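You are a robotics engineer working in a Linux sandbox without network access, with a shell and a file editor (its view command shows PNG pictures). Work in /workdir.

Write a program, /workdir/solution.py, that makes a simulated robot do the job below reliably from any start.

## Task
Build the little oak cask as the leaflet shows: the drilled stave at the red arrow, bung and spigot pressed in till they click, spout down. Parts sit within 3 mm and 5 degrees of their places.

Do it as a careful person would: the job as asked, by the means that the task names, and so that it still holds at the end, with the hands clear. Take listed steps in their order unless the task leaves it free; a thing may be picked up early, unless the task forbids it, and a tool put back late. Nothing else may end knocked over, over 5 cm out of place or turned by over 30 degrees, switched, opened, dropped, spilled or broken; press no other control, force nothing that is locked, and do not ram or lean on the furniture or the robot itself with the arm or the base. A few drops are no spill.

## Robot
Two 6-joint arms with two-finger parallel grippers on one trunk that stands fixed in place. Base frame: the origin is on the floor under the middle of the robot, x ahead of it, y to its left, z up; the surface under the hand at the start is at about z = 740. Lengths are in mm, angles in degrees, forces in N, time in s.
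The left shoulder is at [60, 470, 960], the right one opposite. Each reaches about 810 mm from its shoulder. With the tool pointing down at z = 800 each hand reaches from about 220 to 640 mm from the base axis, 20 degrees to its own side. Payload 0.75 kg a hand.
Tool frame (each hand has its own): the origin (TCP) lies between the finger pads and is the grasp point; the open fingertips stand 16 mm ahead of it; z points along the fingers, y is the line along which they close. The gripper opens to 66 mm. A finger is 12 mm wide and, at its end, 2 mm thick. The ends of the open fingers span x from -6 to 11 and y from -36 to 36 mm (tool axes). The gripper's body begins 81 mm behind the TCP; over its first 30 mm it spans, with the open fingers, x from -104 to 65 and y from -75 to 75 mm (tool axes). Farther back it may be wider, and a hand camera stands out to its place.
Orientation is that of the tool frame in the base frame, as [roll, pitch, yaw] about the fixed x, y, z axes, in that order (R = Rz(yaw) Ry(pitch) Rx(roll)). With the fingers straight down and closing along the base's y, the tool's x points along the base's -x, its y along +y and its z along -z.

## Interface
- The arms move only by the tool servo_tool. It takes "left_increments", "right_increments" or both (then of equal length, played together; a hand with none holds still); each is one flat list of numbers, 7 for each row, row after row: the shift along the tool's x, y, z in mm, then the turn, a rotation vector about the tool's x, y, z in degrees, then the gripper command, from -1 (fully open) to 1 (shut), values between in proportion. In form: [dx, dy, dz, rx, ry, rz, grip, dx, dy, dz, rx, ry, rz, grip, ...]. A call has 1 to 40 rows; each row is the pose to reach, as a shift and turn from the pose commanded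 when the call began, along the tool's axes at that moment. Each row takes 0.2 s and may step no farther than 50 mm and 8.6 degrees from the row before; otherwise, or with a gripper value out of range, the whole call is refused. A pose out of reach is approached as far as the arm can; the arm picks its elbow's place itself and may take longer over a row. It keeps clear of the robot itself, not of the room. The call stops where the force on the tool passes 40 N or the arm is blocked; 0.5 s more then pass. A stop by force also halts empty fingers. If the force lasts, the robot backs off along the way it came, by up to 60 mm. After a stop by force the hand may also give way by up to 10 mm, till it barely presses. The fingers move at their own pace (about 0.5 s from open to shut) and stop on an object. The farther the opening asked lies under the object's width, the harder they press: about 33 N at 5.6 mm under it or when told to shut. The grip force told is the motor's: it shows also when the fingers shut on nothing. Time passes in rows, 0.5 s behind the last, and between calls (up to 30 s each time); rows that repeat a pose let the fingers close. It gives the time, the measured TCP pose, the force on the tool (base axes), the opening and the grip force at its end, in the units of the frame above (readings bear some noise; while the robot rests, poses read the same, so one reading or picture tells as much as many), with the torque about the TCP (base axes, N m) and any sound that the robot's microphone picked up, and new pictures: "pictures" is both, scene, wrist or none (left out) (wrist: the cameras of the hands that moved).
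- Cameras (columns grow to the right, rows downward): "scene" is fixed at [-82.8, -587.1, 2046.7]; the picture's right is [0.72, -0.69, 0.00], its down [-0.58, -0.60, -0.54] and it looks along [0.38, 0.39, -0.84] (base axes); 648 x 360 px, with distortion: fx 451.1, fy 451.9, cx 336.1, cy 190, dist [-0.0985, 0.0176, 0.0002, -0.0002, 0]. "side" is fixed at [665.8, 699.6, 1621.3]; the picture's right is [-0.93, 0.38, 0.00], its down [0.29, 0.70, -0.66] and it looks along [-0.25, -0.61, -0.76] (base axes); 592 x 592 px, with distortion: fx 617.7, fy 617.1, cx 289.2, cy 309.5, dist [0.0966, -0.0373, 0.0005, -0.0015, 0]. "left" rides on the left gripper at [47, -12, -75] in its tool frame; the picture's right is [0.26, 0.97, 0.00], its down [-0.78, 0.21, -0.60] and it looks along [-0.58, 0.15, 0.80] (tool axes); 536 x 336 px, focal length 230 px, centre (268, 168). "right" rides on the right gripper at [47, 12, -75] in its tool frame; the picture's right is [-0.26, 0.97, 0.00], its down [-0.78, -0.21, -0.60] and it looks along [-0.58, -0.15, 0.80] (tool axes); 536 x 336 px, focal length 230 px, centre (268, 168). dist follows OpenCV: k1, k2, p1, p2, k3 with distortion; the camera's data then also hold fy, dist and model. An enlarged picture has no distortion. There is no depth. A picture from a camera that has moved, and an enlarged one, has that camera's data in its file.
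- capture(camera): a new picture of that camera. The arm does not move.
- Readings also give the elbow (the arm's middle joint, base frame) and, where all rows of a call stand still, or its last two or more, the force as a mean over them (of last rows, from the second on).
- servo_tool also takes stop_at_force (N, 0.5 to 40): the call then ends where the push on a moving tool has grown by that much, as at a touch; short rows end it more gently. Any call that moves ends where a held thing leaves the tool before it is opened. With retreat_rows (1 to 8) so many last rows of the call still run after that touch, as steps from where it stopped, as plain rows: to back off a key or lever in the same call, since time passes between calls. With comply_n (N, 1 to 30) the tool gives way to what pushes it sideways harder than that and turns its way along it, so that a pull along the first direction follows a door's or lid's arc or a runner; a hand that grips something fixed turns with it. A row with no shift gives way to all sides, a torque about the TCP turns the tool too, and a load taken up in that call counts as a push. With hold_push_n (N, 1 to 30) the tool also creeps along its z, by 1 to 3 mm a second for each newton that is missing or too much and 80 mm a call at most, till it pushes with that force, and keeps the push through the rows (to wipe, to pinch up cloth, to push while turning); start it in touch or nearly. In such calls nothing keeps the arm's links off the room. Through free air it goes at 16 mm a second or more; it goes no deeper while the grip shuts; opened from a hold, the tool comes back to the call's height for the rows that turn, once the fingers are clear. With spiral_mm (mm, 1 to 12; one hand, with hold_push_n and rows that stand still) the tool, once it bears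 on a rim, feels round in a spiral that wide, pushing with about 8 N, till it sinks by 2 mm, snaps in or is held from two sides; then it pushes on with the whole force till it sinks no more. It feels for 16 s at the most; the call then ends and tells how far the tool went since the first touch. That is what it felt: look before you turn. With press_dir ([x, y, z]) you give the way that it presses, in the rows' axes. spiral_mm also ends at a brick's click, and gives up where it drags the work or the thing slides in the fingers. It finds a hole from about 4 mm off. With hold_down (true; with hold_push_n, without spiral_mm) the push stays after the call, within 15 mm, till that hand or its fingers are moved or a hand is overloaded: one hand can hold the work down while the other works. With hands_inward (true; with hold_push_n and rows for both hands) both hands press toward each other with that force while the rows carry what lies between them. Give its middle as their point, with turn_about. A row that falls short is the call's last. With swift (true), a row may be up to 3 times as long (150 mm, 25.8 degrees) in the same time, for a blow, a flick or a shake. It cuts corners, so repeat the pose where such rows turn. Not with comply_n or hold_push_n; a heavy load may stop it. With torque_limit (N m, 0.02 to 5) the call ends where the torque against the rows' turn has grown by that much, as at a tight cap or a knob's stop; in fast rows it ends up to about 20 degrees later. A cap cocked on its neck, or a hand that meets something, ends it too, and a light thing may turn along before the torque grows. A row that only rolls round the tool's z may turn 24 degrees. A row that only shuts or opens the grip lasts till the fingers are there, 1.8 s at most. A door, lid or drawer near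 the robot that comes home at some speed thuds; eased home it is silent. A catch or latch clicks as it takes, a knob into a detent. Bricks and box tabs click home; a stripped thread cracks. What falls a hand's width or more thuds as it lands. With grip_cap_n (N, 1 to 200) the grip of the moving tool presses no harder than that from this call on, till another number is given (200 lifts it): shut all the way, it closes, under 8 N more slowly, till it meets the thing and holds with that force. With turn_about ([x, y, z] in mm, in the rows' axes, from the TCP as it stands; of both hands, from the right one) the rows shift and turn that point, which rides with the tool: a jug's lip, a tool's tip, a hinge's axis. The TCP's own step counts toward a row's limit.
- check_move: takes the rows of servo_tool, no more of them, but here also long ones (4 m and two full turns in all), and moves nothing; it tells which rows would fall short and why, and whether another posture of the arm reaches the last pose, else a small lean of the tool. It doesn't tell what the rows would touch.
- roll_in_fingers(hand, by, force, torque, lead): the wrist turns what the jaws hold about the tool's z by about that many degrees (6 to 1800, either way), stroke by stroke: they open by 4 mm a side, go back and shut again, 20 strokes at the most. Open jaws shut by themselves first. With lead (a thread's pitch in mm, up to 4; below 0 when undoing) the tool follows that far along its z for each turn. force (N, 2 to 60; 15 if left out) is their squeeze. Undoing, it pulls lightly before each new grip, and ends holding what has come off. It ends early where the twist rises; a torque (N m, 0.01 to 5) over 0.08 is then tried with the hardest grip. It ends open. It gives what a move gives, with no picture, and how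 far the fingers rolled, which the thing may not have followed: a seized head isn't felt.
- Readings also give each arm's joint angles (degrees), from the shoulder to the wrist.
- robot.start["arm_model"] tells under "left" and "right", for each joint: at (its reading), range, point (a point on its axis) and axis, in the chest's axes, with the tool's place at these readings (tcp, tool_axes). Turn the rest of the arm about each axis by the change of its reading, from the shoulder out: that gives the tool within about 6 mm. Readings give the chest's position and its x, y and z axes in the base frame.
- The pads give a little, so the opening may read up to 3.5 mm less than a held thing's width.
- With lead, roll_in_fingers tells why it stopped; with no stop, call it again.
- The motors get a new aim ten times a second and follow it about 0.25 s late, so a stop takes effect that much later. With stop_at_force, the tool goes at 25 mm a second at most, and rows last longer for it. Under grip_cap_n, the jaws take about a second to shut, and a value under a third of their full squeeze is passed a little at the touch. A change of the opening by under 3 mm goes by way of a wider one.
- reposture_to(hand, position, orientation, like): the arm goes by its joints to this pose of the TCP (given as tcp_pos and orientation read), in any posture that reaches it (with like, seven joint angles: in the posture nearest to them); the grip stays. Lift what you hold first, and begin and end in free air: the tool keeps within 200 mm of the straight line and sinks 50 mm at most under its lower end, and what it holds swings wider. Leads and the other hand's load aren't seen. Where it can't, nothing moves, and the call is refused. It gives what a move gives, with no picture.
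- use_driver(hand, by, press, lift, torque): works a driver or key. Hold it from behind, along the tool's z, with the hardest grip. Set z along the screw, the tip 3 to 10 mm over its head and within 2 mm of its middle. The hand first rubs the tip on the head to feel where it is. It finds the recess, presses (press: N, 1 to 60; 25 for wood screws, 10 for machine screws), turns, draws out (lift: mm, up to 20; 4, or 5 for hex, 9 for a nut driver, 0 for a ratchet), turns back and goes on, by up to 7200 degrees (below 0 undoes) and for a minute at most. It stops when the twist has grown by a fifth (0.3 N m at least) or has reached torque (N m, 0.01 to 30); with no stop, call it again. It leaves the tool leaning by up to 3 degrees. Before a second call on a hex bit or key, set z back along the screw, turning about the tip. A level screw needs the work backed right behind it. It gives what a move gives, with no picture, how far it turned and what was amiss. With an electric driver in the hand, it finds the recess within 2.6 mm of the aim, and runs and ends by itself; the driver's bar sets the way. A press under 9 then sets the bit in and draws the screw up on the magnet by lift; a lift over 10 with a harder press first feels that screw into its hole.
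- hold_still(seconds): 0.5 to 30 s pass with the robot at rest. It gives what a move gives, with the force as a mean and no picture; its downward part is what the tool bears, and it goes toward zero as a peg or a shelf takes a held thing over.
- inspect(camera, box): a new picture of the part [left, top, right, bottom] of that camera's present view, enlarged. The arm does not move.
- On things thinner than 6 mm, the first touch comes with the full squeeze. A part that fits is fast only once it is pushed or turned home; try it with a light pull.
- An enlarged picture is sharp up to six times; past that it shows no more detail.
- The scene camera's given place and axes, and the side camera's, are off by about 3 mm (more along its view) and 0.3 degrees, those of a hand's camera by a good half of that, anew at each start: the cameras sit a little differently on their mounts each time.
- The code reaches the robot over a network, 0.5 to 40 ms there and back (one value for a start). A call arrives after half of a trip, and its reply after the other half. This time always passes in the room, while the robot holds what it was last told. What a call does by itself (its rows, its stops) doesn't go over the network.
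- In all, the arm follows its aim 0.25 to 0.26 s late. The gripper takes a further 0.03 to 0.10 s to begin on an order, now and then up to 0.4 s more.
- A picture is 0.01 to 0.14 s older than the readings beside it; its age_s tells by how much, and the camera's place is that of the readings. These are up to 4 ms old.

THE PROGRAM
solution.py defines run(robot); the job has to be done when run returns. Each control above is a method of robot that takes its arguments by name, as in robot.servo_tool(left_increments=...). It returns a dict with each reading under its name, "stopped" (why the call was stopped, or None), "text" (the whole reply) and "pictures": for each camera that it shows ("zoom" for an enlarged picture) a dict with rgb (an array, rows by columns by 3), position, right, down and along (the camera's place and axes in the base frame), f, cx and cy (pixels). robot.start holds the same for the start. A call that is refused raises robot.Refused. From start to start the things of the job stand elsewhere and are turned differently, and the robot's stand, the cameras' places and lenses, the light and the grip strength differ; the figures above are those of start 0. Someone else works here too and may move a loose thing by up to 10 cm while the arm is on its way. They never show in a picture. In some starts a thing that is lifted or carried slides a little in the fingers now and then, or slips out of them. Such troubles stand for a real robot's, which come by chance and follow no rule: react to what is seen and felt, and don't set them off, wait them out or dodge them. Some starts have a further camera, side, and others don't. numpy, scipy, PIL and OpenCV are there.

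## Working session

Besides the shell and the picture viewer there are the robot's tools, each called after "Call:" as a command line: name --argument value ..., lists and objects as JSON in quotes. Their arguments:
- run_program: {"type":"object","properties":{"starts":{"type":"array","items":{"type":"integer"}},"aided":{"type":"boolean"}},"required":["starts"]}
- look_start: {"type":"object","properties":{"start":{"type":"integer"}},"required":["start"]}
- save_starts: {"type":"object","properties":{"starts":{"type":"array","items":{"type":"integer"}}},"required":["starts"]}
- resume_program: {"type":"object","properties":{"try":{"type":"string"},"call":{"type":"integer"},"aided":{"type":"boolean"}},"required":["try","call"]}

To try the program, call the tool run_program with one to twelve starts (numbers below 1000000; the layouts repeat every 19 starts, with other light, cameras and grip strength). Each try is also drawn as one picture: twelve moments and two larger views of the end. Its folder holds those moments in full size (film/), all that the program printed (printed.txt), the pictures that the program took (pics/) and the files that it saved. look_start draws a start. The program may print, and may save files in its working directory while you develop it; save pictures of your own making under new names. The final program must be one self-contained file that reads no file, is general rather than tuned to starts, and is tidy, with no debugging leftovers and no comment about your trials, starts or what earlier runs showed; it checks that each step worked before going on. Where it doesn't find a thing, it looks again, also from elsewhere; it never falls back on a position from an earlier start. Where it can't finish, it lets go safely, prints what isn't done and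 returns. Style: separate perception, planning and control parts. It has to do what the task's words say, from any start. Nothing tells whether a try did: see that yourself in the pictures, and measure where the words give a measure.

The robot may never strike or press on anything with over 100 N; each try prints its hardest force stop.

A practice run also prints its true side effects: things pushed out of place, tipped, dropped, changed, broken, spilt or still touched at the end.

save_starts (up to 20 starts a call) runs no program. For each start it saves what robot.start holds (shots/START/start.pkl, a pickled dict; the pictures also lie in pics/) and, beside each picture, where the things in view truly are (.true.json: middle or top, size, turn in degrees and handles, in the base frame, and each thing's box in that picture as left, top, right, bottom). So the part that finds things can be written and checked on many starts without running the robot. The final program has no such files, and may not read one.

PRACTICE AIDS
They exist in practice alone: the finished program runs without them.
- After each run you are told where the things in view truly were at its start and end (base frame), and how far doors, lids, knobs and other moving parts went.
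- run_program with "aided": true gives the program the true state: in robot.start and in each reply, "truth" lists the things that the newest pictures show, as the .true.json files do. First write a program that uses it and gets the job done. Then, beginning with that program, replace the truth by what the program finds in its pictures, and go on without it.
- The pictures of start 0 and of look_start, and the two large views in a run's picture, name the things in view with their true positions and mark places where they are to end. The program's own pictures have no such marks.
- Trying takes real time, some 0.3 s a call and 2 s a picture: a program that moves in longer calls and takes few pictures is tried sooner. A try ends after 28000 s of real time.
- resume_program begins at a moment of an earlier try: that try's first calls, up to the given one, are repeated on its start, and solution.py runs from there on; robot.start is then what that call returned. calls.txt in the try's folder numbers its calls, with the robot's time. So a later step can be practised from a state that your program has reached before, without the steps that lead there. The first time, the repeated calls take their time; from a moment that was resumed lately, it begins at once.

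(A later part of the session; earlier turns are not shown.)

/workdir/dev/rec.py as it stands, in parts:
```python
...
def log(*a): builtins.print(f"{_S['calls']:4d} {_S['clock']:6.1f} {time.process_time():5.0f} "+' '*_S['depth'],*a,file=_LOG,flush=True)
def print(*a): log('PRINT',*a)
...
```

```bash
cd /workdir; cat src/k_job.py; cat dev/rec.py; cat dev/mk.sh
```

```text
# ======================================================================================
# The job, in the leaflet's order.
# ======================================================================================

STAVE_ORDER = (TAP_SLOT, 0, 36, -36, 72, -72, 108, -108, 144, -144)
MOST_MOVES, MOST_SETBACKS = 40, 12


def cask_seats(kit):
    """The seats of the parts that stand in the base, and of those that go on after them."""
    top = pose(BASE_TOP * Z)
    standing = [Seat("stick", kit, top @ pose(-15 * Z), -Z, 0 * Z, 15)]
    standing += [Seat("tap stave" if slot == TAP_SLOT else "stave", kit, top @ turn(slot * Z) @ pose(SLOT_RADIUS * X),
                      -Z, -TENON_LENGTH * Z, TENON_LENGTH, (0, 4, 7), (0, 5, 10), 14 * X * (k > 1))
                 for k, slot in enumerate(STAVE_ORDER)]
    later = []
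    for name, (_, _, ledge) in zip(HOOPS, STAVE_STEPS):
        drop = STAVE_HEIGHT - ledge
        later.append(Seat(name, kit, top @ pose(ledge * Z), -Z, 0 * Z, drop, tuple(drop - np.array([14, 11, 8, 6, 4.5])),
                          tuple(np.linspace(0, drop, round(drop / 7) + 1)), has_play=True))
    lid = Seat("lid", kit, top @ pose(STAVE_HEIGHT * Z), -Z, -8 * Z, 8, has_play=True)
    bung = Seat("bung", kit, pose(23 * Z), -Z, -15 * Z, 15, perches=(0, 5, 10), on=lid, needs_click=True)
    spigot = Seat("spigot", kit, standing[1].goal @ pose(TAP_HOLE) @ turn(180 * Z), X, 13 * X, 13,
                  perches=(0, 4, 8), needs_click=True)
    return standing, [*later, lid, bung, spigot]


class Job:
    def __init__(self, robot):
        self.robot, self.world = robot, World(robot.start)
        self.planner = Planner(self.world)
        self.grips = GripPlanner(self.planner)
        self.touches = TouchPlanner(self.grips)
        self.mover = Mover(robot, self.planner)
        self.eyes = Eyes(self.mover)
        self.scout, self.hands = Scout(self.eyes), Hands(self.eyes)
        self.stages = cask_seats(self.world.kit)
        self.seats = [seat for stage in self.stages for seat in stage]
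        self.tally, self.shunned = Counter(), []

    def last_grips(self, thing, seat):
        """The grips that can seat a part; after setbacks their costs are stirred, so that others get their turn."""
        stir = 0.4 * min(self.tally["setbacks"], 5)
        return [replace(grip, cost=grip.cost + stir * self.planner.random.random())
                for grip in self.grips.ways_to_seat(thing, seat)]

    def choose(self, loose, lasts, most):
        """The part to take next: the highest free one, unless it is awkward to grip. None if none can be."""
        rated = {}
        for pinned, thing in sorted(((self.grips.is_pinned(thing), thing) for thing in loose),
                                    key=lambda entry: (entry[0], -entry[1].centre[2])):
            ways = self.grips.ways_to_take(thing, lasts, self.shunned, most)
            if ways:
                rated[thing] = min(grip.cost for grip in ways) + 3 * pinned
                if rated[thing] < 1.3:
                    break
        return min(rated, key=rated.get, default=None)

    def loose_parts(self, name):
        """The loose parts of a name; those that aren't known are looked for first."""
        def known():
            return [thing for thing in self.world.named(name) if not thing.seated]

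        if name == "tap stave" and not known():
            self.scout.find_tap_stave()
        if not known():
            self.scout.seek(name)
        elif name == "stave" and self.scout.lacking(name) and len(known()) % 3 == 0:
            self.scout.take_stock(USUAL_ZONES[name], [name], 6)
        if not known():
            raise Setback(f"no {name} is to be seen")
        return known()

    def fetch(self, seat):
        """Take up a part for a seat; one that is stuck in the seat comes first."""
        loose = self.loose_parts(seat.name)
        loose = [thing for thing in loose if norm(thing.centre - apply(seat.at(0), thing.shape.centre)) < 30] or loose
        lasts = self.last_grips(loose[0], seat)
        if not lasts:
            raise Setback(f"no hand can reach the place of the {seat.name}")
        for most in (2400, 20000):
            thing = self.choose(loose, lasts, most)
            if thing:
                break
        else:
            return self.dislodge(loose[self.tally["drags"] % len(loose)])
        self.check_on(thing)
        plan = self.grips.chain(thing, self.grips.ways_to_take(thing, lasts, self.shunned, most), lasts)
        if not plan:
            return self.dislodge(thing)
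        self.shunned.append(thing.pose @ plan[1].pose)
        self.tally["passes"] = 0
        self.hands.take(thing, plan[1])

    def check_on(self, thing):
        """Make sure that a loose part still lies where and as it did."""
        self.world.loosen(thing, doubt(1.5, 1.5))
        views = first_finds(self.eyes.studies(thing, hand_near(thing.centre), spots_on(thing)), 1)
        if not views:
            raise Lost(thing)
        if "stave" in thing.name:
            self.eyes.check_ends(thing, views)

    def dislodge(self, thing):
        """Drag a part that can't be gripped where it lies."""
        self.tally["drags"] += 1
        self.check_on(thing)
        touch = self.touches.drag(thing)
        if not touch:
            raise Setback(f"the {thing.name} can be neither gripped nor dragged")
        self.hands.push(thing, touch, -Z, (5,))
        self.check_on(thing)

    def deliver(self, thing, seat):
        """Seat a held part, or else pass it to a better grip, or else lay it down."""
        grip, passes = self.hands.grip_on(thing), self.tally["passes"]
        placing = self.grips.placings(grip.hand, thing, [grip], seat, 1.5 if passes < 2 else 3)[0]
        if placing and self.tally["insertions"] < 3:
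            self.tally["insertions"] += 1
            return Insertion(self.eyes, thing, seat, placing).run()
        self.tally["insertions"] = 0
        plan = self.grips.chain(thing, [grip], self.last_grips(thing, seat)) if passes < 5 else None
        if plan:
            self.tally["passes"] += 1
            return self.hands.pass_on(thing, *plan[2:])
        self.lay_down(thing)

    def lay_down(self, thing):
        tool = self.touches.resting_place(thing)
        if tool is None:
            raise Setback(f"no place to lay the {thing.name} down")
        self.hands.lay_down(thing, tool)

    def settle(self, seat):
        """Check a part that has been let go. If it isn't home, press on it; if that doesn't help, take it anew."""
        thing, presses = seat.thing, self.tally["presses"]
        self.eyes.examine(seat)
        lacks_click = seat.needs_click and not seat.has_clicked and presses < 2
        if seat.is_home(thing.pose, min(0.3 * presses, 0.9)) and not lacks_click:
            if "stave" in thing.name:
                self.world.put(thing, seat.at(0), doubt(0.2, 0.2))
            return self.world.count_as_seated(thing)
        short = seat.miss(thing.pose)[0]
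        if thing.name not in HOOPS and (presses % 4 == 3 or (short < 1 and not lacks_click)):
            seat.thing = None
        self.tally["presses"] += 1
        if seat.thing:
            points = pressing_points(thing, seat)
            shifts = np.tile(np.clip(short, 0, 8) * seat.inward, (len(points), 1))
            touch = self.touches.touch(thing, points, seat.inward, shifts)
            if not touch:
                raise Setback(f"no hand can press on the {thing.name}")
            seat.has_clicked |= self.hands.push(thing, touch, seat.inward,
                                                CLICKING_FORCES if seat.needs_click else SEATING_FORCES[:presses + 1])

    def advance(self, seat):
        """Bring a seat's part one move nearer to it. Returns whether the seat is filled."""
        held = [thing for thing in self.world.things if thing.holder]
        self.planner.unseen_height = 50 if any(map(self.scout.lacking, KINDS)) else 12
        if held:
            self.deliver(held[0], seat)
        elif seat.thing in self.world.things:
            self.settle(seat)
        else:
            self.fetch(seat)
        return seat.is_filled

    def recover(self, thing):
        """Find a part again that was lost sight of."""
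        if thing.holder:
            self.world.loosen(thing, AFTER_A_CARRY)
            self.tally["doubts"] += 1
            if self.tally["doubts"] % 3 and self.eyes.find_in_hand(thing):
                return
            self.lay_down(thing)
        for seat in self.seats:
            if seat.thing is thing:
                seat.thing = None
        self.scout.seek_around(thing)

    def persist(self, move, *arguments):
        """Repeat a move, through setbacks, till it reports success. Returns whether it did."""
        self.tally, self.shunned, lost = Counter(), [], None
        for _ in range(MOST_MOVES):
            try:
                if lost:
                    thing, lost = lost, None
                    self.recover(thing)
                if move(*arguments):
                    return True
            except (Setback, self.robot.Refused) as setback:
                print(f"Setback: {setback}.")
                lost = getattr(setback, "thing", None)
                self.tally["setbacks"] += 1
                if self.tally["setbacks"] > MOST_SETBACKS:
                    break
        return False

    def review(self, stage):
        for seat in self.eyes.review(stage):
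            self.world.count_as_seated(seat.thing, False)
        return True

    def prepare(self):
        return self.persist(self.scout.get_bearings) and self.persist(self.scout.survey)

    def assemble(self):
        """Fill the seats in their order; after each stage, look it over and mend what has come loose."""
        def fill(stage):
            return all(seat.is_filled or self.persist(self.advance, seat) for seat in stage)

        return all(fill(stage) and self.persist(self.review, stage) and fill(stage) for stage in self.stages)

    def withdraw(self):
        """Lay down what is held, and bring both arms clear."""
        for thing in [thing for thing in self.world.things if thing.holder]:
            self.lay_down(thing)
        for hand in HANDS:
            self.mover.park(hand)
        return True


def run(robot):
    job = Job(robot)
    if job.prepare():
        job.assemble()
    job.persist(job.withdraw)
    undone = [seat.name for seat in job.seats if not seat.is_filled]
    print("Not in place: " + ", ".join(undone) + "." if undone else "The cask is built.")


# ---- development only: logging, recording and checkpoints
import os,pickle,time,glob,json,traceback,resource,builtins
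CFG=json.load(open('/workdir/dev/cfg.json'))
np.set_printoptions(precision=2,suppress=True,linewidth=200)
_S=dict(n=0,calls=0,clock=0,depth=0);_LOG=open('log.txt','a');_MOV=open('moves.txt','a')
def log(*a): builtins.print(f"{_S['calls']:4d} {_S['clock']:6.1f} {time.process_time():5.0f} "+' '*_S['depth'],*a,file=_LOG,flush=True)
def print(*a): log('PRINT',*a)
_SEEN=Counter()
class Proxy:
    def __init__(s,r,start): s.r,s.start,s.Refused=r,start,r.Refused
    def __getattr__(s,k):
        def f(**kw):
            _S['calls']+=1;o=getattr(s.r,k)(**kw);_S['clock']=o.get('clock',_S['clock'])
            if o.get('stopped'):log('STOPPED',k,o['stopped'])
            if k not in('capture','inspect'):
                for l in o['text'].split('\n'):
                    if l.strip() and not l.startswith(('clock','left_','right_','chest')):
                        key=''.join(c for c in l if c.isalpha())[:60];_SEEN[key]+=1
                        if _SEEN[key]<3 or any(x in l for x in('sound','heard','click','thud')):log('TEXT',l[:260])
            return o
        return f
def _short(a):
    if isinstance(a,Body):return f"{a.name}@{apply(inv(_J.world.kit.pose),a.centre).round()}"
    if isinstance(a,Grip):return f"G({a.hand},w{a.width:.0f},o{a.opening:.0f},c{a.cost:.1f},f{a.family},p{apply(a.pose,PAD).round()},y{a.pose[:3,1].round(2)},z{a.pose[:3,2].round(2)})"
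    if isinstance(a,Placing):return f"P(c{a.cost:.1f},s{a.short},o{a.opening:.0f})"
    if isinstance(a,Seat):return f"S({azimuth(a.goal[:3,3]):.0f})"
    if isinstance(a,(str,int,float)):return str(a)
    return '.'
def trace(cls,*names):
    for name in names:
        def wrap(f,name=name):
            def g(self,*a,**k):
                log(name,*map(_short,a));_S['depth']+=1
                try:return f(self,*a,**k)
                finally:_S['depth']-=1
            return g
        if hasattr(cls,name):setattr(cls,name,wrap(getattr(cls,name)))
trace(Hands,'take','pass_on','push','lay_down');trace(Eyes,'examine','review','find_in_hand');trace(Scout,'take_stock','find_tap_stave');trace(Job,'recover','check_on','dislodge');trace(Insertion,'hover','drive_home')
_ii=Insertion.__init__
def _init(self,*a):log('insertion',*map(_short,a[1:]),_short(_J.hands.grip_on(a[1])));_ii(self,*a)
Insertion.__init__=_init
_pic=Driver.picture
def _picture(self,camera,around=None):
    _flush();v=_pic(self,camera,around);_S['n']+=1;_S['view']=(self.world,camera,v,_S['n'],[]);return v
Driver.picture=_picture
def _flush():
    if _S.get('view'):
        w,name,v,n,notes=_S.pop('view')
        log(f'v{n} {name} f{v.focal:.0f}',*notes)
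        if CFG.get('save',1):
            d=dict(name=name,rgb=cv2.imencode('.jpg',v.rgb,[1,96])[1],f=v.focal,c=v.middle+.5,pose=_S.pop('vpose',v.pose),occ=[(b.name,'palm' if b.shape is PALM else 'limb' if b.shape is LIMB else [k for k in FINGERS if FINGERS[k] is b.shape][0],b.pose) for b in v.occluders],things=_S.pop('things',None) or [(t.name,t.pose,t.holder) for t in w.things],tag='')
            pickle.dump(d,open(f'v{n:03d}.pkl','wb'))
_loc=locate
def locate(*a,**k):
    _S['fit']=_loc(*a,**k);return _S['fit']
_meas=World._measure
def _measure(self,name,view,body,*a):
    before=inv(self.camera(name))@body.pose;r=_meas(self,name,view,body,*a);f=_S['fit']
    if _S.get('view'):
        d=body.shape.twist(before,inv(self.camera(name))@body.pose) if r else np.zeros(6)
        _S['view'][4].append(f"| {body.name[:5]} {'' if r else 'NO '}{f.score:.0f}/{f.share:.2f}/{f.lead:.0f}"+(f" d{norm(d[:3]):.1f},{norm(d[3:]):.1f}" if r else ''))
        _S['things']=[(t.name,t.pose,t.holder) for t in self.things]
    return r
World._measure=_measure
def _report(tag,thing,seat):
    _flush();rel=inv(seat.at(0))@thing.pose
    log(tag,np.array(seat.miss(thing.pose)),'tip',apply(rel,seat.tip)-seat.tip,'rot',rotvec(rel)[:2],'sd',round(_J.world.doubt_between(thing,seat.tip,seat.host),2))
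_wa=Eyes.watch
def _watch(self,thing,seat,*a):
    _report('pre',thing,seat);r=_wa(self,thing,seat,*a);_report('miss' if r else 'miss UNSEEN',thing,seat);return r
Eyes.watch=_watch
_fis=Eyes._fit_in_seat
def _fit(self,seat,views):
    _flush();f=_fis(self,seat,views);log('miss fit',seat.name,len(views),'views',f'{f.score:.0f}/{f.share:.2f}/{f.in_sight:.0f}',np.array(seat.miss(self.world.kit.pose@f.pose)),'home' if seat.is_home(self.world.kit.pose@f.pose) else 'NOT HOME');return f
Eyes._fit_in_seat=_fit
_le=Driver.lean
def _lean(self,hand,tool,point,force):
    r=_le(self,hand,tool,point,force);log('lean',hand,force.round(1),'F',self.reply[hand+'_force'],'off',(self.world.tool(hand)-tool)[:3,3],'ok' if r else 'CUT');return r
Driver.lean=_lean
_pl=Driver._play
def _play(self,hand,aims,*o):
    _flush();r=_pl(self,hand,aims,*o);R=self.reply
    builtins.print(json.dumps([_S['calls'],hand,self.aim_is_known[hand],*[np.round(x,3).tolist() for x in (self.aim[hand],self.world.joints[hand],R[hand+'_force'],R[hand+'_wrist_torque'],R[hand+'_gripper_width'])]]),file=_MOV,flush=True);return r
Driver._play=_play
_fo=Driver.follow
def _follow(self,hand,path,*a,**k):
    q0=self.world.joints[hand];r=_fo(self,hand,path,*a,**k);path=np.atleast_2d(path)
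    builtins.print(json.dumps([_S['calls'],hand,np.round(q0,3).tolist(),np.round(path,3).tolist(),np.round(self.world.joints[hand],3).tolist(),np.round(self.world.joints[OTHER[hand]],3).tolist()]),file=_PAT,flush=True)
    if not r or np.abs(self.world.joints[hand]-path[-1]).max()>3:log('SHORT',hand,self.world.joints[hand]-path[-1],self.reply['text'].replace('\n',' ; ')[:420])
    return r
Driver.follow=_follow;_PAT=open('paths.txt','a')
def cheat(eyes):
    w=eyes.world
    for n,p in pickle.load(open('/workdir/dev/cheat.pkl','rb'))[int(os.getcwd().split('start')[-1])%19]:w.add(n,KINDS[n].shape,w.kit.pose@p,doubt(2,2))
    eyes.planner.unseen_height=12;return True
if CFG.get('cheat'):Scout.survey=cheat
_gr=Driver.grip
def _grip(self,hand,opening):
    r=_gr(self,hand,opening);log('grip',hand,round(opening,1),'->',r,'F',self.reply[hand+'_force']);return r
Driver.grip=_grip
_add=World.add
def _a(self,name,*a):
    t=_add(self,name,*a);log('add',_short(t));return t
World.add=_a
_fg=World.forget
def _f(self,t):log('forget',_short(t));_fg(self,t)
World.forget=_f
_adv=Job.advance
def _advance(self,seat):
    _flush();w,m=self.world,self.mover
    ck=dict(S={k:_S[k] for k in('n','calls','clock')},w={k:v for k,v in vars(w).items() if k not in('things','kit')},things=[{k:v for k,v in vars(t).items() if k!='shape'} for t in w.things],
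        m={k:v for k,v in vars(m).items() if k not in('robot','world','planner','reply','lag')},lag={h:vars(m.lag[h]) for h in HANDS},unseen=self.planner.unseen_height,
        seats=[(w.things.index(s.thing) if s.thing in w.things else None,s.has_clicked) for s in self.seats],tcp=[m.reply[h+'_tcp_pos'] for h in HANDS])
    if not os.path.exists('start.pkl'):pickle.dump(m.robot.start,open('start.pkl','wb'))
    pickle.dump(ck,open(f"ck{_S['calls']:04d}.pkl",'wb'));log('== CK',seat.name,_short(seat),'seated',sum(t.seated for t in w.things))
    if sum(t.seated for t in w.things)>=CFG.get('stop',99) or time.time()-_T0>CFG.get('limit',1e9) or os.path.exists('STOP'):raise _Stop
    return _adv(self,seat)
Job.advance=_advance;_T0=time.time()
class _Stop(Exception):pass
def restore(J,ck):
    w=J.world;vars(w).update(ck['w']);vars(J.mover).update(ck['m']);J.planner.unseen_height=ck['unseen'];w.things=[]
    for h in ck.get('lag',()):vars(J.mover.lag[h]).update(ck['lag'][h])
    for d in ck['things']:
        t=w.kit if d['name']=='kit' else Thing(d['name'],LEAFLET if d['name']=='leaflet' else KINDS[d['name']].shape,0);vars(t).update(d);w.things.append(t)
    for s,(k,c) in zip(J.seats,ck['seats']):s.thing,s.has_clicked=None if k is None else w.things[k],c
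    w.count_as_seated(w.kit,False)
def run(robot):
    global _J
    ck=None
    if CFG.get('resume'):
        ck=pickle.load(open(CFG['resume'],'rb'));start=pickle.load(open(os.path.dirname(CFG['resume'])+'/start.pkl','rb'))
    _J=J=Job(Proxy(robot,start if ck else robot.start))
    if ck:
        restore(J,ck);_S.update(ck['S'])
        log('resumed',ck['tcp'],[robot.start.get(h+'_tcp_pos') for h in HANDS])
        if 'left_tcp_pos' in robot.start:J.mover._take(robot.start)
        if any(s.thing for s in J.stages[1]):J.stages=J.stages[1:]
    try:
        if CFG.get('exp'):exec(open(CFG['exp']).read(),globals());experiment(J)
        else:
            if ck or J.prepare():J.assemble()
            J.persist(J.withdraw)
    except _Stop:pass
    except Exception:log(traceback.format_exc());builtins.print('EXC',traceback.format_exc()[-300:])
    _flush();log('END',resource.getrusage(0).ru_maxrss//1024,'MB',round(time.time()-_T0),'s');builtins.print('seated',sum(t.seated for t in J.world.things),'cpu',round(time.process_time()))
#!/bin/bash
cd /workdir; echo "${1:-{\}}" > dev/cfg.json; cat src/*.py dev/rec.py > solution.py; python -c "import ast;ast.parse(open('solution.py').read())"; cat dev/cfg.json
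```

```bash
cd /workdir; cat dev/mock.py; cat dev/lib.py dev/ck.py dev/sub.py dev/lg.sh dev/ins.py; ls runs | tail -20; du -sh runs; df -h . | tail -1
```

```text
# offline dry run of the whole job: ideal arms, belief = truth.  usage: mock.py layout [first seat] [press]
exec(open('/workdir/dev/lib.py').read());exec(open('/workdir/dev/fake.py').read())
import traceback
s=int(sys.argv[1]);first=int(sys.argv[2]) if len(sys.argv)>2 else 0;PRESS=len(sys.argv)>3
st=pickle.load(open(f'/workdir/shots/{s}/start.pkl','rb'))
class Mock:
    class Refused(Exception):pass
    start=st;t=0;calls=0;pics=0;width=0
    def __init__(m):
        m.q=dict(REST);m.cmd={h:forward(h,REST[h])[0] for h in HANDS};m.w={h:66. for h in HANDS}
    def reply(m):
        r=dict(stopped=None,text='',clock=m.t);m.calls+=1
        for h in HANDS:
            p=forward(h,m.q[h])[0];r.update({h+'_tcp_pos':p[:3,3],h+'_orientation':Rotation.from_matrix(p[:3,:3]).as_euler('xyz',degrees=True),h+'_gripper_width':m.w[h],h+'_force':[0,0,0]})
        return r
    def servo_tool(m,**k):
        (key,inc),=k.items();h=key.split('_')[0];R=np.reshape(inc,(-1,7));assert len(R)<=40 and np.abs(R[:,6]).max()<=1
        P=pose(R[:,:3],rot(R[:,3:6]));mm,dg=gap(np.vstack([np.eye(4)[None],P[:-1]]),P)
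        if mm.max()>50 or dg.max()>8.6:raise m.Refused(f'step {mm.max()} {dg.max()}')
        for p in P:
            a=backward(h,m.cmd[h]@p);m.q[h]=np.clip(m.q[h],a-FRICTION_LAG,a+FRICTION_LAG)
        m.cmd[h]=m.cmd[h]@P[-1];m.t+=.2*len(R)+.5;o=(1-R[-1,6])*33
        m.w[h]=o if o>1 else (m.w[h] if J.world.held_by(h) else m.width);return m.reply()
    def reposture_to(m,hand,**k):m.cmd[hand]=forward(hand,m.q[hand])[0];return m.reply()
robot=Mock();J=Job(robot);w=J.world;f=fake_world(s);w.kit.anchor=f.kit.anchor;w.read(robot.reply());J.mover.aim=dict(w.joints)
for t in f.things[1:]:w.add(t.name,t.shape,t.pose,doubt(1,1))
if not w.named('bung'):w.add('bung',BUNG,w.kit.pose@HOMES['bung'],doubt(1,1))
J.planner.unseen_height=12
def pic(self,c,around=None):robot.pics+=1;return self.outlook(c)
Driver.picture=pic
World.measure=lambda self,name,view,thing,*a,**k:Fit(thing.pose,doubt(.2,.2),50,.7,100,50)
World.doubt_between=lambda *a:.3
def locate(views,body,*a,**k):return Fit(body.pose,doubt(.2,.2),50-body.pose[2,3]*.001,.7,100,50)
Eyes.check_ends=lambda *a:False
done=set()
def fis(self,seat,views):
    h=0
    if PRESS and seat not in done and not seat.is_filled:
        h=seat.perches[1] if seat.name not in HOOPS else seat.engage-(150-73 if seat.name=='iron hoop' else 150-123.3 if seat.name=='steel hoop' else 8)
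    return Fit(w.on_kit(seat.at(h)),doubt(.2,.2),50,.7,100)
Eyes._fit_in_seat=fis
_c=Hands._close_on
def c(self,thing,grip):
    robot.width=grip.width-1;print(f'   grip {grip.hand} c{grip.cost:.1f} f{grip.family} w{grip.width:.0f}',end='');return _c(self,thing,grip)
Hands._close_on=c
_p=Hands.push
def p(self,thing,touch,*a):
    robot.width=0;print(f'   push {touch.hand} c{touch.cost:.1f}',end='');done.update(x for x in J.seats if x.thing is thing);return _p(self,thing,touch,*a)
Hands.push=p
_i=Insertion.run
def i(self):print(f'   insert {self.hand} c{self.placing.cost:.1f} s{self.placing.short:.1f} o{self.placing.opening:.0f} tilt{angle(self.tool_at(0)[:3,2],-Z):.0f}',end='');return _i(self)
Insertion.run=i
_ff=first_finds
def first_finds(s,n):
    r=_ff(s,n)
    if len(r)<n:print(f' [views {len(r)}/{n}]',end='')
    return r
for k,seat in enumerate(J.seats):
    if k<first:
        t=[t for t in w.named(seat.name) if not t.seated][0];w.put(t,seat.at(0),doubt(.2,.2));seat.thing=t;w.count_as_seated(t);continue
    t0,T0=time.process_time(),robot.t;print(k,seat.name,end='')
    ok=J.persist(J.advance,seat);print(f' | {ok} cpu {time.process_time()-t0:.0f} sim {robot.t-T0:.0f}',flush=True)
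    if not ok:break
    if seat is J.stages[0][-1] or seat is J.stages[1][-1]:J.persist(J.review,J.stages[seat is J.stages[1][-1]])
J.persist(J.withdraw);print('sim',round(robot.t),'calls',robot.calls,'pics',robot.pics,'cpu',round(time.process_time()))
import os
os.environ['OPENBLAS_NUM_THREADS']='1'
import glob,pickle,time,sys,json
exec(compile(''.join(open(f).read() for f in sorted(glob.glob('/workdir/src/*.py'))),'/workdir/tmp/all.py','exec'))
open('/workdir/tmp/all.py','w').write(''.join(open(f).read() for f in sorted(glob.glob('/workdir/src/*.py'))))
np.set_printoptions(precision=2,suppress=True,linewidth=170)
exec(open('/workdir/dev/draw.py').read())
def truth(s):
    out={}
    for f in glob.glob(f'/workdir/shots/{s%19}/pics/*.true.json'):
        for t in json.load(open(f))['things']: out[t['name'],tuple(t['centre'])]=t
    return list(out.values())
def true_base(s):
    return [np.array(t['centre'][:2]+[789.5])-[-160,243,0] for t in truth(s) if t['name']=='charred stick'][0]
# load a checkpoint offline (needs dev/lib.py)
_s=open('/workdir/dev/rec.py').read();exec(_s[_s.index('def restore'):_s.index('def run(')])
def load_ck(f):
    ck=pickle.load(open(f,'rb'));start=pickle.load(open(os.path.dirname(f)+'/start.pkl','rb'))
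    class R: pass
    r=R();r.start=start;J=Job(r);restore(J,ck);return J
def moves(run): return [[np.array(x) if isinstance(x,list) else x for x in json.loads(l)] for l in open(run+'/moves.txt')]
def sub(f,a,b,n=1):
    f='/workdir/'+f;s=open(f).read();assert s.count(a)>=1,(f,a);open(f,'w').write(s.replace(a,b,n))
#!/bin/bash
# brief log of a run
grep -E "== CK|PRINT|miss|grip |take |pass_on|insertion|STOPPED|TEXT|lean|Traceback|Error|File |END|SHORT|recover|push|lay_down|dislodge|forget" $1/log.txt | cut -c1-${2:-170}
# one line per insertion: pecks, heights after each lean, and the fit after release
import sys,re
for d in sys.argv[1:]:
    print(d);cur=None
    for l in open(d+'/log.txt'):
        t=l[17:].strip();c=l[:4]
        if t.startswith('insertion'):
            if cur:print(cur)
            g=re.search(r'G\((\w+),w(\d+).*p\[(.*?)\],y.*z\[(.*?)\]',t);cur=f"{c} {t.split('@')[0][10:]:10s} {re.search(r'S.(-?\d+)',t)[1]:>4s} {re.search(r',s([\d.]+)',t)[1][:4]} {g[1][0]} w{g[2]} h{g[3].split()[-1]} |"
        elif cur:
            if t.startswith('hover'):cur+=' h'
            elif t.startswith('drive_home'):cur+=' D'
            elif t.startswith('lean'):cur+=' L%d(F%d)'%(round(sum(float(x)**2 for x in re.search(r'\[(.*?)\]',t)[1].split())**.5),round(sum(float(x)**2 for x in re.search(r'F \[(.*?)\]',t)[1].split(','))**.5));aft=1
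            elif t.startswith('miss fit'):cur+=' FIT '+re.search(r'\[(.*?)\]',t)[1].replace('  ',' ')+(' NOT' if 'NOT' in t else '')
            elif t.startswith('miss') and cur.endswith(')'):cur+=' '+re.search(r'\[(.*?)\]',t)[1].split()[0]
            elif t.startswith('PRINT'):cur+=' !'+t[15:50]
            elif t.startswith(('take ','review')):print(cur);cur=None
    if cur:print(cur)
012_start1
012_start4
013_start0
014_start0
015_start0
016_start0
017_start0
017_start1
017_start2
017_start3
018_start0
018_start1
018_start3
018_start9
019_start0
019_start1
019_start2
019_start3
019_start4
019_start6
1.8G	runs
/dev/vda        252G  3.3G   78G   5% /
```

View /workdir/start0/pics/000_side.png

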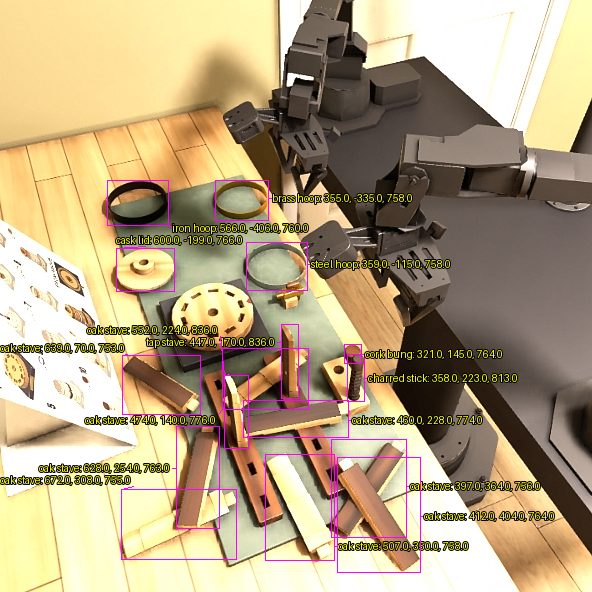

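```bash
cd /workdir; grep -h STOPPED runs/01[789]*/log.txt | cut -c19- | sort | uniq -c | sort -rn | head -20; grep -h "miss fit" runs/019*/log.txt | grep -v "fit stave" | grep -v "tap stave" | cut -c1-140; python - <<'E'
import re,glob,collections
rows=[]
for f in sorted(glob.glob('/workdir/runs/019*/log.txt')):
    for l in open(f):
        m=re.search(r' v(\d+) (\w+) f(\d+)',l)
        if not m: continue
        for n,no,a,b,c in re.findall(r'\| (\w[\w ]{0,4}?) (NO )?(-?\d+)/([\d.]+)/(-?\d+)',l):
            rows.append((f.split('/')[-2],int(m[1]),m[2],n.strip(),bool(no),int(a),float(b),int(c)))
print(len(rows))
for name in ('stick','stave','iron','steel','brass','lid'):
    r=[x for x in rows if x[3].startswith(name)]
    h=collections.Counter((min(max(int(x[6]*20),5),13)/20,x[4]) for x in r)
    print(name,len(r),' '.join(f"{k/20:.2f}:{h[k/20,False]}/{h[k/20,True]}" for k in range(5,14)))
print([x for x in rows if x[4] and x[5]>=10 and x[3]!='kit'])
E
```

```text
      3  STOPPED servo_tool stopped in row 3 (left hand): it sank and bears again, or is held from two sides; the commanded pose is now the measured one
      3   STOPPED servo_tool stopped in row 5 (left hand): the held thing left the tool; the commanded pose is now the measured one
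      2   STOPPED servo_tool stopped in row 6 (left hand): the held thing left the tool; the commanded pose is now the measured one
      1  STOPPED servo_tool stopped in row 3 (left hand): the held thing left the tool; the commanded pose is now the measured one
      1  STOPPED servo_tool stopped in row 17 (left hand): the held thing left the tool; the commanded pose is now the measured one
      1   STOPPED servo_tool stopped in row 7 (left hand): the held thing left the tool; the commanded pose is now the measured one
      1   STOPPED servo_tool stopped in row 5 (right hand): the force on the tool passed its limit at 40 N (the readings are from after the stop); the commanded pose is now the measured one
      1   STOPPED servo_tool stopped in row 4 (right hand): the held thing left the tool; the commanded pose is now the measured one
      1   STOPPED servo_tool stopped in row 20 (right hand): the arm was blocked (forearm on something outside); the commanded pose is now the measured one
      1   STOPPED servo_tool stopped in row 2 (left hand): the held thing left the tool; the commanded pose is now the measured one
      1   STOPPED servo_tool stopped in row 17 (left hand): the held thing left the tool; the commanded pose is now the measured one
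 101  272.0   104   miss fit stick 4 views 114/0.59/343 [-0.17  0.69  0.2 ] home
 695 1636.8   602   miss fit stick 6 views 23/0.44/122 [-0.32  1.87  0.8 ] home
 750 1765.7   684   miss fit iron hoop 4 views 80/0.69/181 [1.67 1.33 0.38] NOT HOME
 754 1795.3   711   miss fit iron hoop 6 views 126/0.66/309 [1.79 1.26 0.3 ] NOT HOME
 769 1844.2   739   miss fit iron hoop 3 views 59/0.65/147 [2.   1.23 0.9 ] NOT HOME
 773 1871.0   761   miss fit iron hoop 5 views 98/0.66/239 [2.11 1.42 0.79] NOT HOME
 777 1871.0   793   miss fit iron hoop 4 views 73/0.58/220 [1.71 1.25 2.38] NOT HOME
 781 1928.7   821   miss fit iron hoop 6 views 102/0.58/314 [1.96 0.76 1.95] NOT HOME
 815 2022.5   859   miss fit steel hoop 4 views 24/0.52/91 [2.15 0.56 0.51] NOT HOME
 820 2050.7   875   miss fit steel hoop 6 views 73/0.58/219 [1.   0.91 0.32] home
 853 2131.8   902   miss fit brass hoop 3 views 45/0.48/199 [0.63 1.76 0.2 ] home
 857 2144.8   911   miss fit brass hoop 5 views 87/0.52/325 [1.09 1.37 0.58] home
 119  301.0   120   miss fit stick 4 views 2/0.26/218 [4.96 2.   2.97] NOT HOME
 123  313.7   124   miss fit stick 6 views -31/0.18/425 [0.8  2.54 3.01] home
  98  254.6   100   miss fit stick 4 views 99/0.59/298 [0.14 0.56 0.2 ] home
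 742 1828.5   707   miss fit stick 6 views 39/0.47/177 [-0.14  1.55  0.84] home
 807 1999.2   801   miss fit iron hoop 4 views 72/0.69/162 [1.74 1.71 0.4 ] NOT HOME
 811 2032.2   831   miss fit iron hoop 6 views 121/0.65/302 [1.99 1.47 0.68] NOT HOME
 815 2032.2   858   miss fit iron hoop 4 views 87/0.55/291 [1.83 1.64 0.39] NOT HOME
 819 2090.7   884   miss fit iron hoop 6 views 123/0.53/435 [1.79 1.36 0.15] NOT HOME
 872 2235.0   937   miss fit steel hoop 4 views 52/0.66/126 [0.2  0.72 0.99] home
  91  244.3   108   miss fit stick 3 views 98/0.58/300 [-0.42  0.54  0.18] home
 776 1943.9   721   miss fit stick 6 views 23/0.56/76 [-0.1   4.3   2.14] NOT HOME
 777 1943.9   754   miss fit stick 1 views 25/0.63/69 [5.89 3.76 0.34] NOT HOME
 782 1996.5   759   miss fit stick 3 views 25/0.40/180 [-1.24  0.9   0.59] home
 822 2072.2   800   miss fit iron hoop 3 views 47/0.69/108 [4.27 1.41 2.21] NOT HOME
 826 2099.2   823   miss fit iron hoop 5 views 80/0.66/199 [2.26 2.03 0.82] NOT HOME
 840 2147.7   848   miss fit iron hoop 3 views 80/0.70/180 [2.23 1.93 1.  ] NOT HOME
 844 2169.3   872   miss fit iron hoop 5 views 129/0.67/305 [2.18 1.9  0.84] NOT HOME
 860 2223.0   902   miss fit iron hoop 4 views 100/0.66/243 [1.84 2.11 1.22] NOT HOME
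 864 2255.7   927   miss fit iron hoop 6 views 147/0.64/374 [1.23 2.05 0.73] home
 895 2342.3   964   miss fit steel hoop 4 views 82/0.51/333 [51.65  1.43  0.72] NOT HOME
 899 2364.3   980   miss fit steel hoop 6 views 132/0.51/512 [51.46  1.15  0.07] NOT HOME
  96  270.4   107   miss fit stick 3 views 57/0.53/203 [-0.19  0.74  0.42] home
  93  262.5   102   miss fit stick 4 views 110/0.59/330 [0.2  2.   0.58] home
4069
stick 128 0.25:0/11 0.30:0/0 0.35:1/6 0.40:3/8 0.45:10/5 0.50:28/3 0.55:15/0 0.60:12/2 0.65:23/1
stave 1256 0.25:0/19 0.30:0/6 0.35:3/9 0.40:6/5 0.45:20/10 0.50:90/6 0.55:141/5 0.60:243/6 0.65:684/3
iron 77 0.25:0/0 0.30:0/0 0.35:1/0 0.40:0/0 0.45:0/0 0.50:2/0 0.55:5/0 0.60:8/0 0.65:61/0
steel 46 0.25:0/0 0.30:0/0 0.35:0/0 0.40:0/0 0.45:0/0 0.50:0/0 0.55:0/0 0.60:6/0 0.65:40/0
brass 29 0.25:0/0 0.30:0/0 0.35:0/0 0.40:0/0 0.45:0/0 0.50:0/0 0.55:0/0 0.60:3/0 0.65:26/0
lid 30 0.25:0/0 0.30:0/0 0.35:0/0 0.40:0/0 0.45:5/0 0.50:4/0 0.55:8/0 0.60:7/0 0.65:6/0
[('019_start0', 32, 'left', 'stick', True, 16, 0.44, 16), ('019_start0', 33, 'left', 'stick', True, 29, 0.64, 1), ('019_start0', 33, 'left', 'stick', True, 31, 0.66, 1), ('019_start0', 196, 'right', 'stave', True, 10, 0.66, 0), ('019_start1', 37, 'right', 'stick', True, 13, 0.43, 13), ('019_start1', 37, 'right', 'stick', True, 17, 0.47, 17), ('019_start1', 38, 'right', 'stick', True, 12, 0.42, 12), ('019_start1', 41, 'right', 'stick', True, 14, 0.4, 0), ('019_start1', 41, 'right', 'stick', True, 15, 0.41, 0), ('019_start1', 42, 'right', 'stick', True, 13, 0.41, 2), ('019_start1', 54, 'right', 'stick', True, 18, 0.49, 1), ('019_start1', 58, 'right', 'stick', True, 21, 0.51, -1), ('019_start1', 60, 'right', 'stick', True, 21, 0.49, 1), ('019_start2', 37, 'right', 'stick', True, 15, 0.43, 15), ('019_start2', 37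, 'right', 'stick', True, 12, 0.4, 1), ('019_start2', 168, 'left', 'stave', True, 19, 0.41, 19), ('019_start2', 279, 'left', 'stave', True, 11, 0.66, 10), ('019_start3', 39, 'right', 'stick', True, 21, 0.53, -1), ('019_start3', 273, 'left', 'stave', True, 44, 0.76, -1), ('019_start4', 145, 'left', 'stave', True, 11, 0.33, 2), ('019_start4', 146, 'left', 'stave', True, 17, 0.37, 13), ('019_start4', 147, 'left', 'stave', True, 22, 0.37, 22), ('019_start4', 148, 'left', 'stave', True, 12, 0.42, 11), ('019_start6', 102, 'right', 'stave', True, 14, 0.52, 1), ('019_start6', 116, 'scene', 'stave', True, 15, 0.55, 0), ('019_start6', 211, 'side', 'stave', True, 53, 0.61, -2), ('019_start6', 259, 'left', 'stave', True, 22, 0.42, -1), ('019_start6', 325, 'left', 'stave', True, 30, 0.62, 1), ('019_start6', 360, 'left', 'stave', True, 27, 0.45, 1), ('019_start6', 361, 'left', 'stave', True, 27, 0.45, 1), ('019_start6', 379, 'right', 'stave', True, 15, 0.6, 0), ('019_start6', 380, 'right', 'stave', True, 15, 0.59, -1), ('019_start6', 385, 'right', 'stave', True, 22, 0.47, -18), ('019_start6', 421, 'right', 'stave', True, 17, 0.45, 17)]
```

```bash
cd /workdir; cat dev/show.py; RAW=1 python dev/show.py runs/019_start1 stick 37 41 54 60; cp tmp/m.png tmp/m1.png; python dev/show.py runs/019_start1 stick 37 41 54 60
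```

```text
# show.py run name v1 v2 ... : crops around a thing with its supposed outline
exec(open('/workdir/dev/lib.py').read())
run,name=sys.argv[1:3];ims=[];L=[]
for a in sys.argv[3:]:
    v=load_view(f'{run}/v{int(a):03d}.pkl');T=v.d['things']
    B=[Body(n,KIT if n=='kit' else LEAFLET if n=='leaflet' else KINDS[n].shape,p) for n,p,h in T]
    sel=[b for b,(n,p,h) in zip(B,T) if name=='all' and n not in('kit','leaflet') or n==name or (name=='held' and h)]
    g=np.clip(255*(v.rgb/255.)**0.7,0,255).astype(np.uint8);v.rgb=g
    sc=536/v.size[0]
    im=draw(v,sel,sc=sc*1.0,others=[b for b in B if b not in sel]) if os.environ.get('RAW') is None else cv2.resize(g[:,:,::-1],None,fx=sc,fy=sc)
    ims.append(im[:400]);L.append(f"{a} {v.d['name']}")
sheet(ims,3,labels=L)
```

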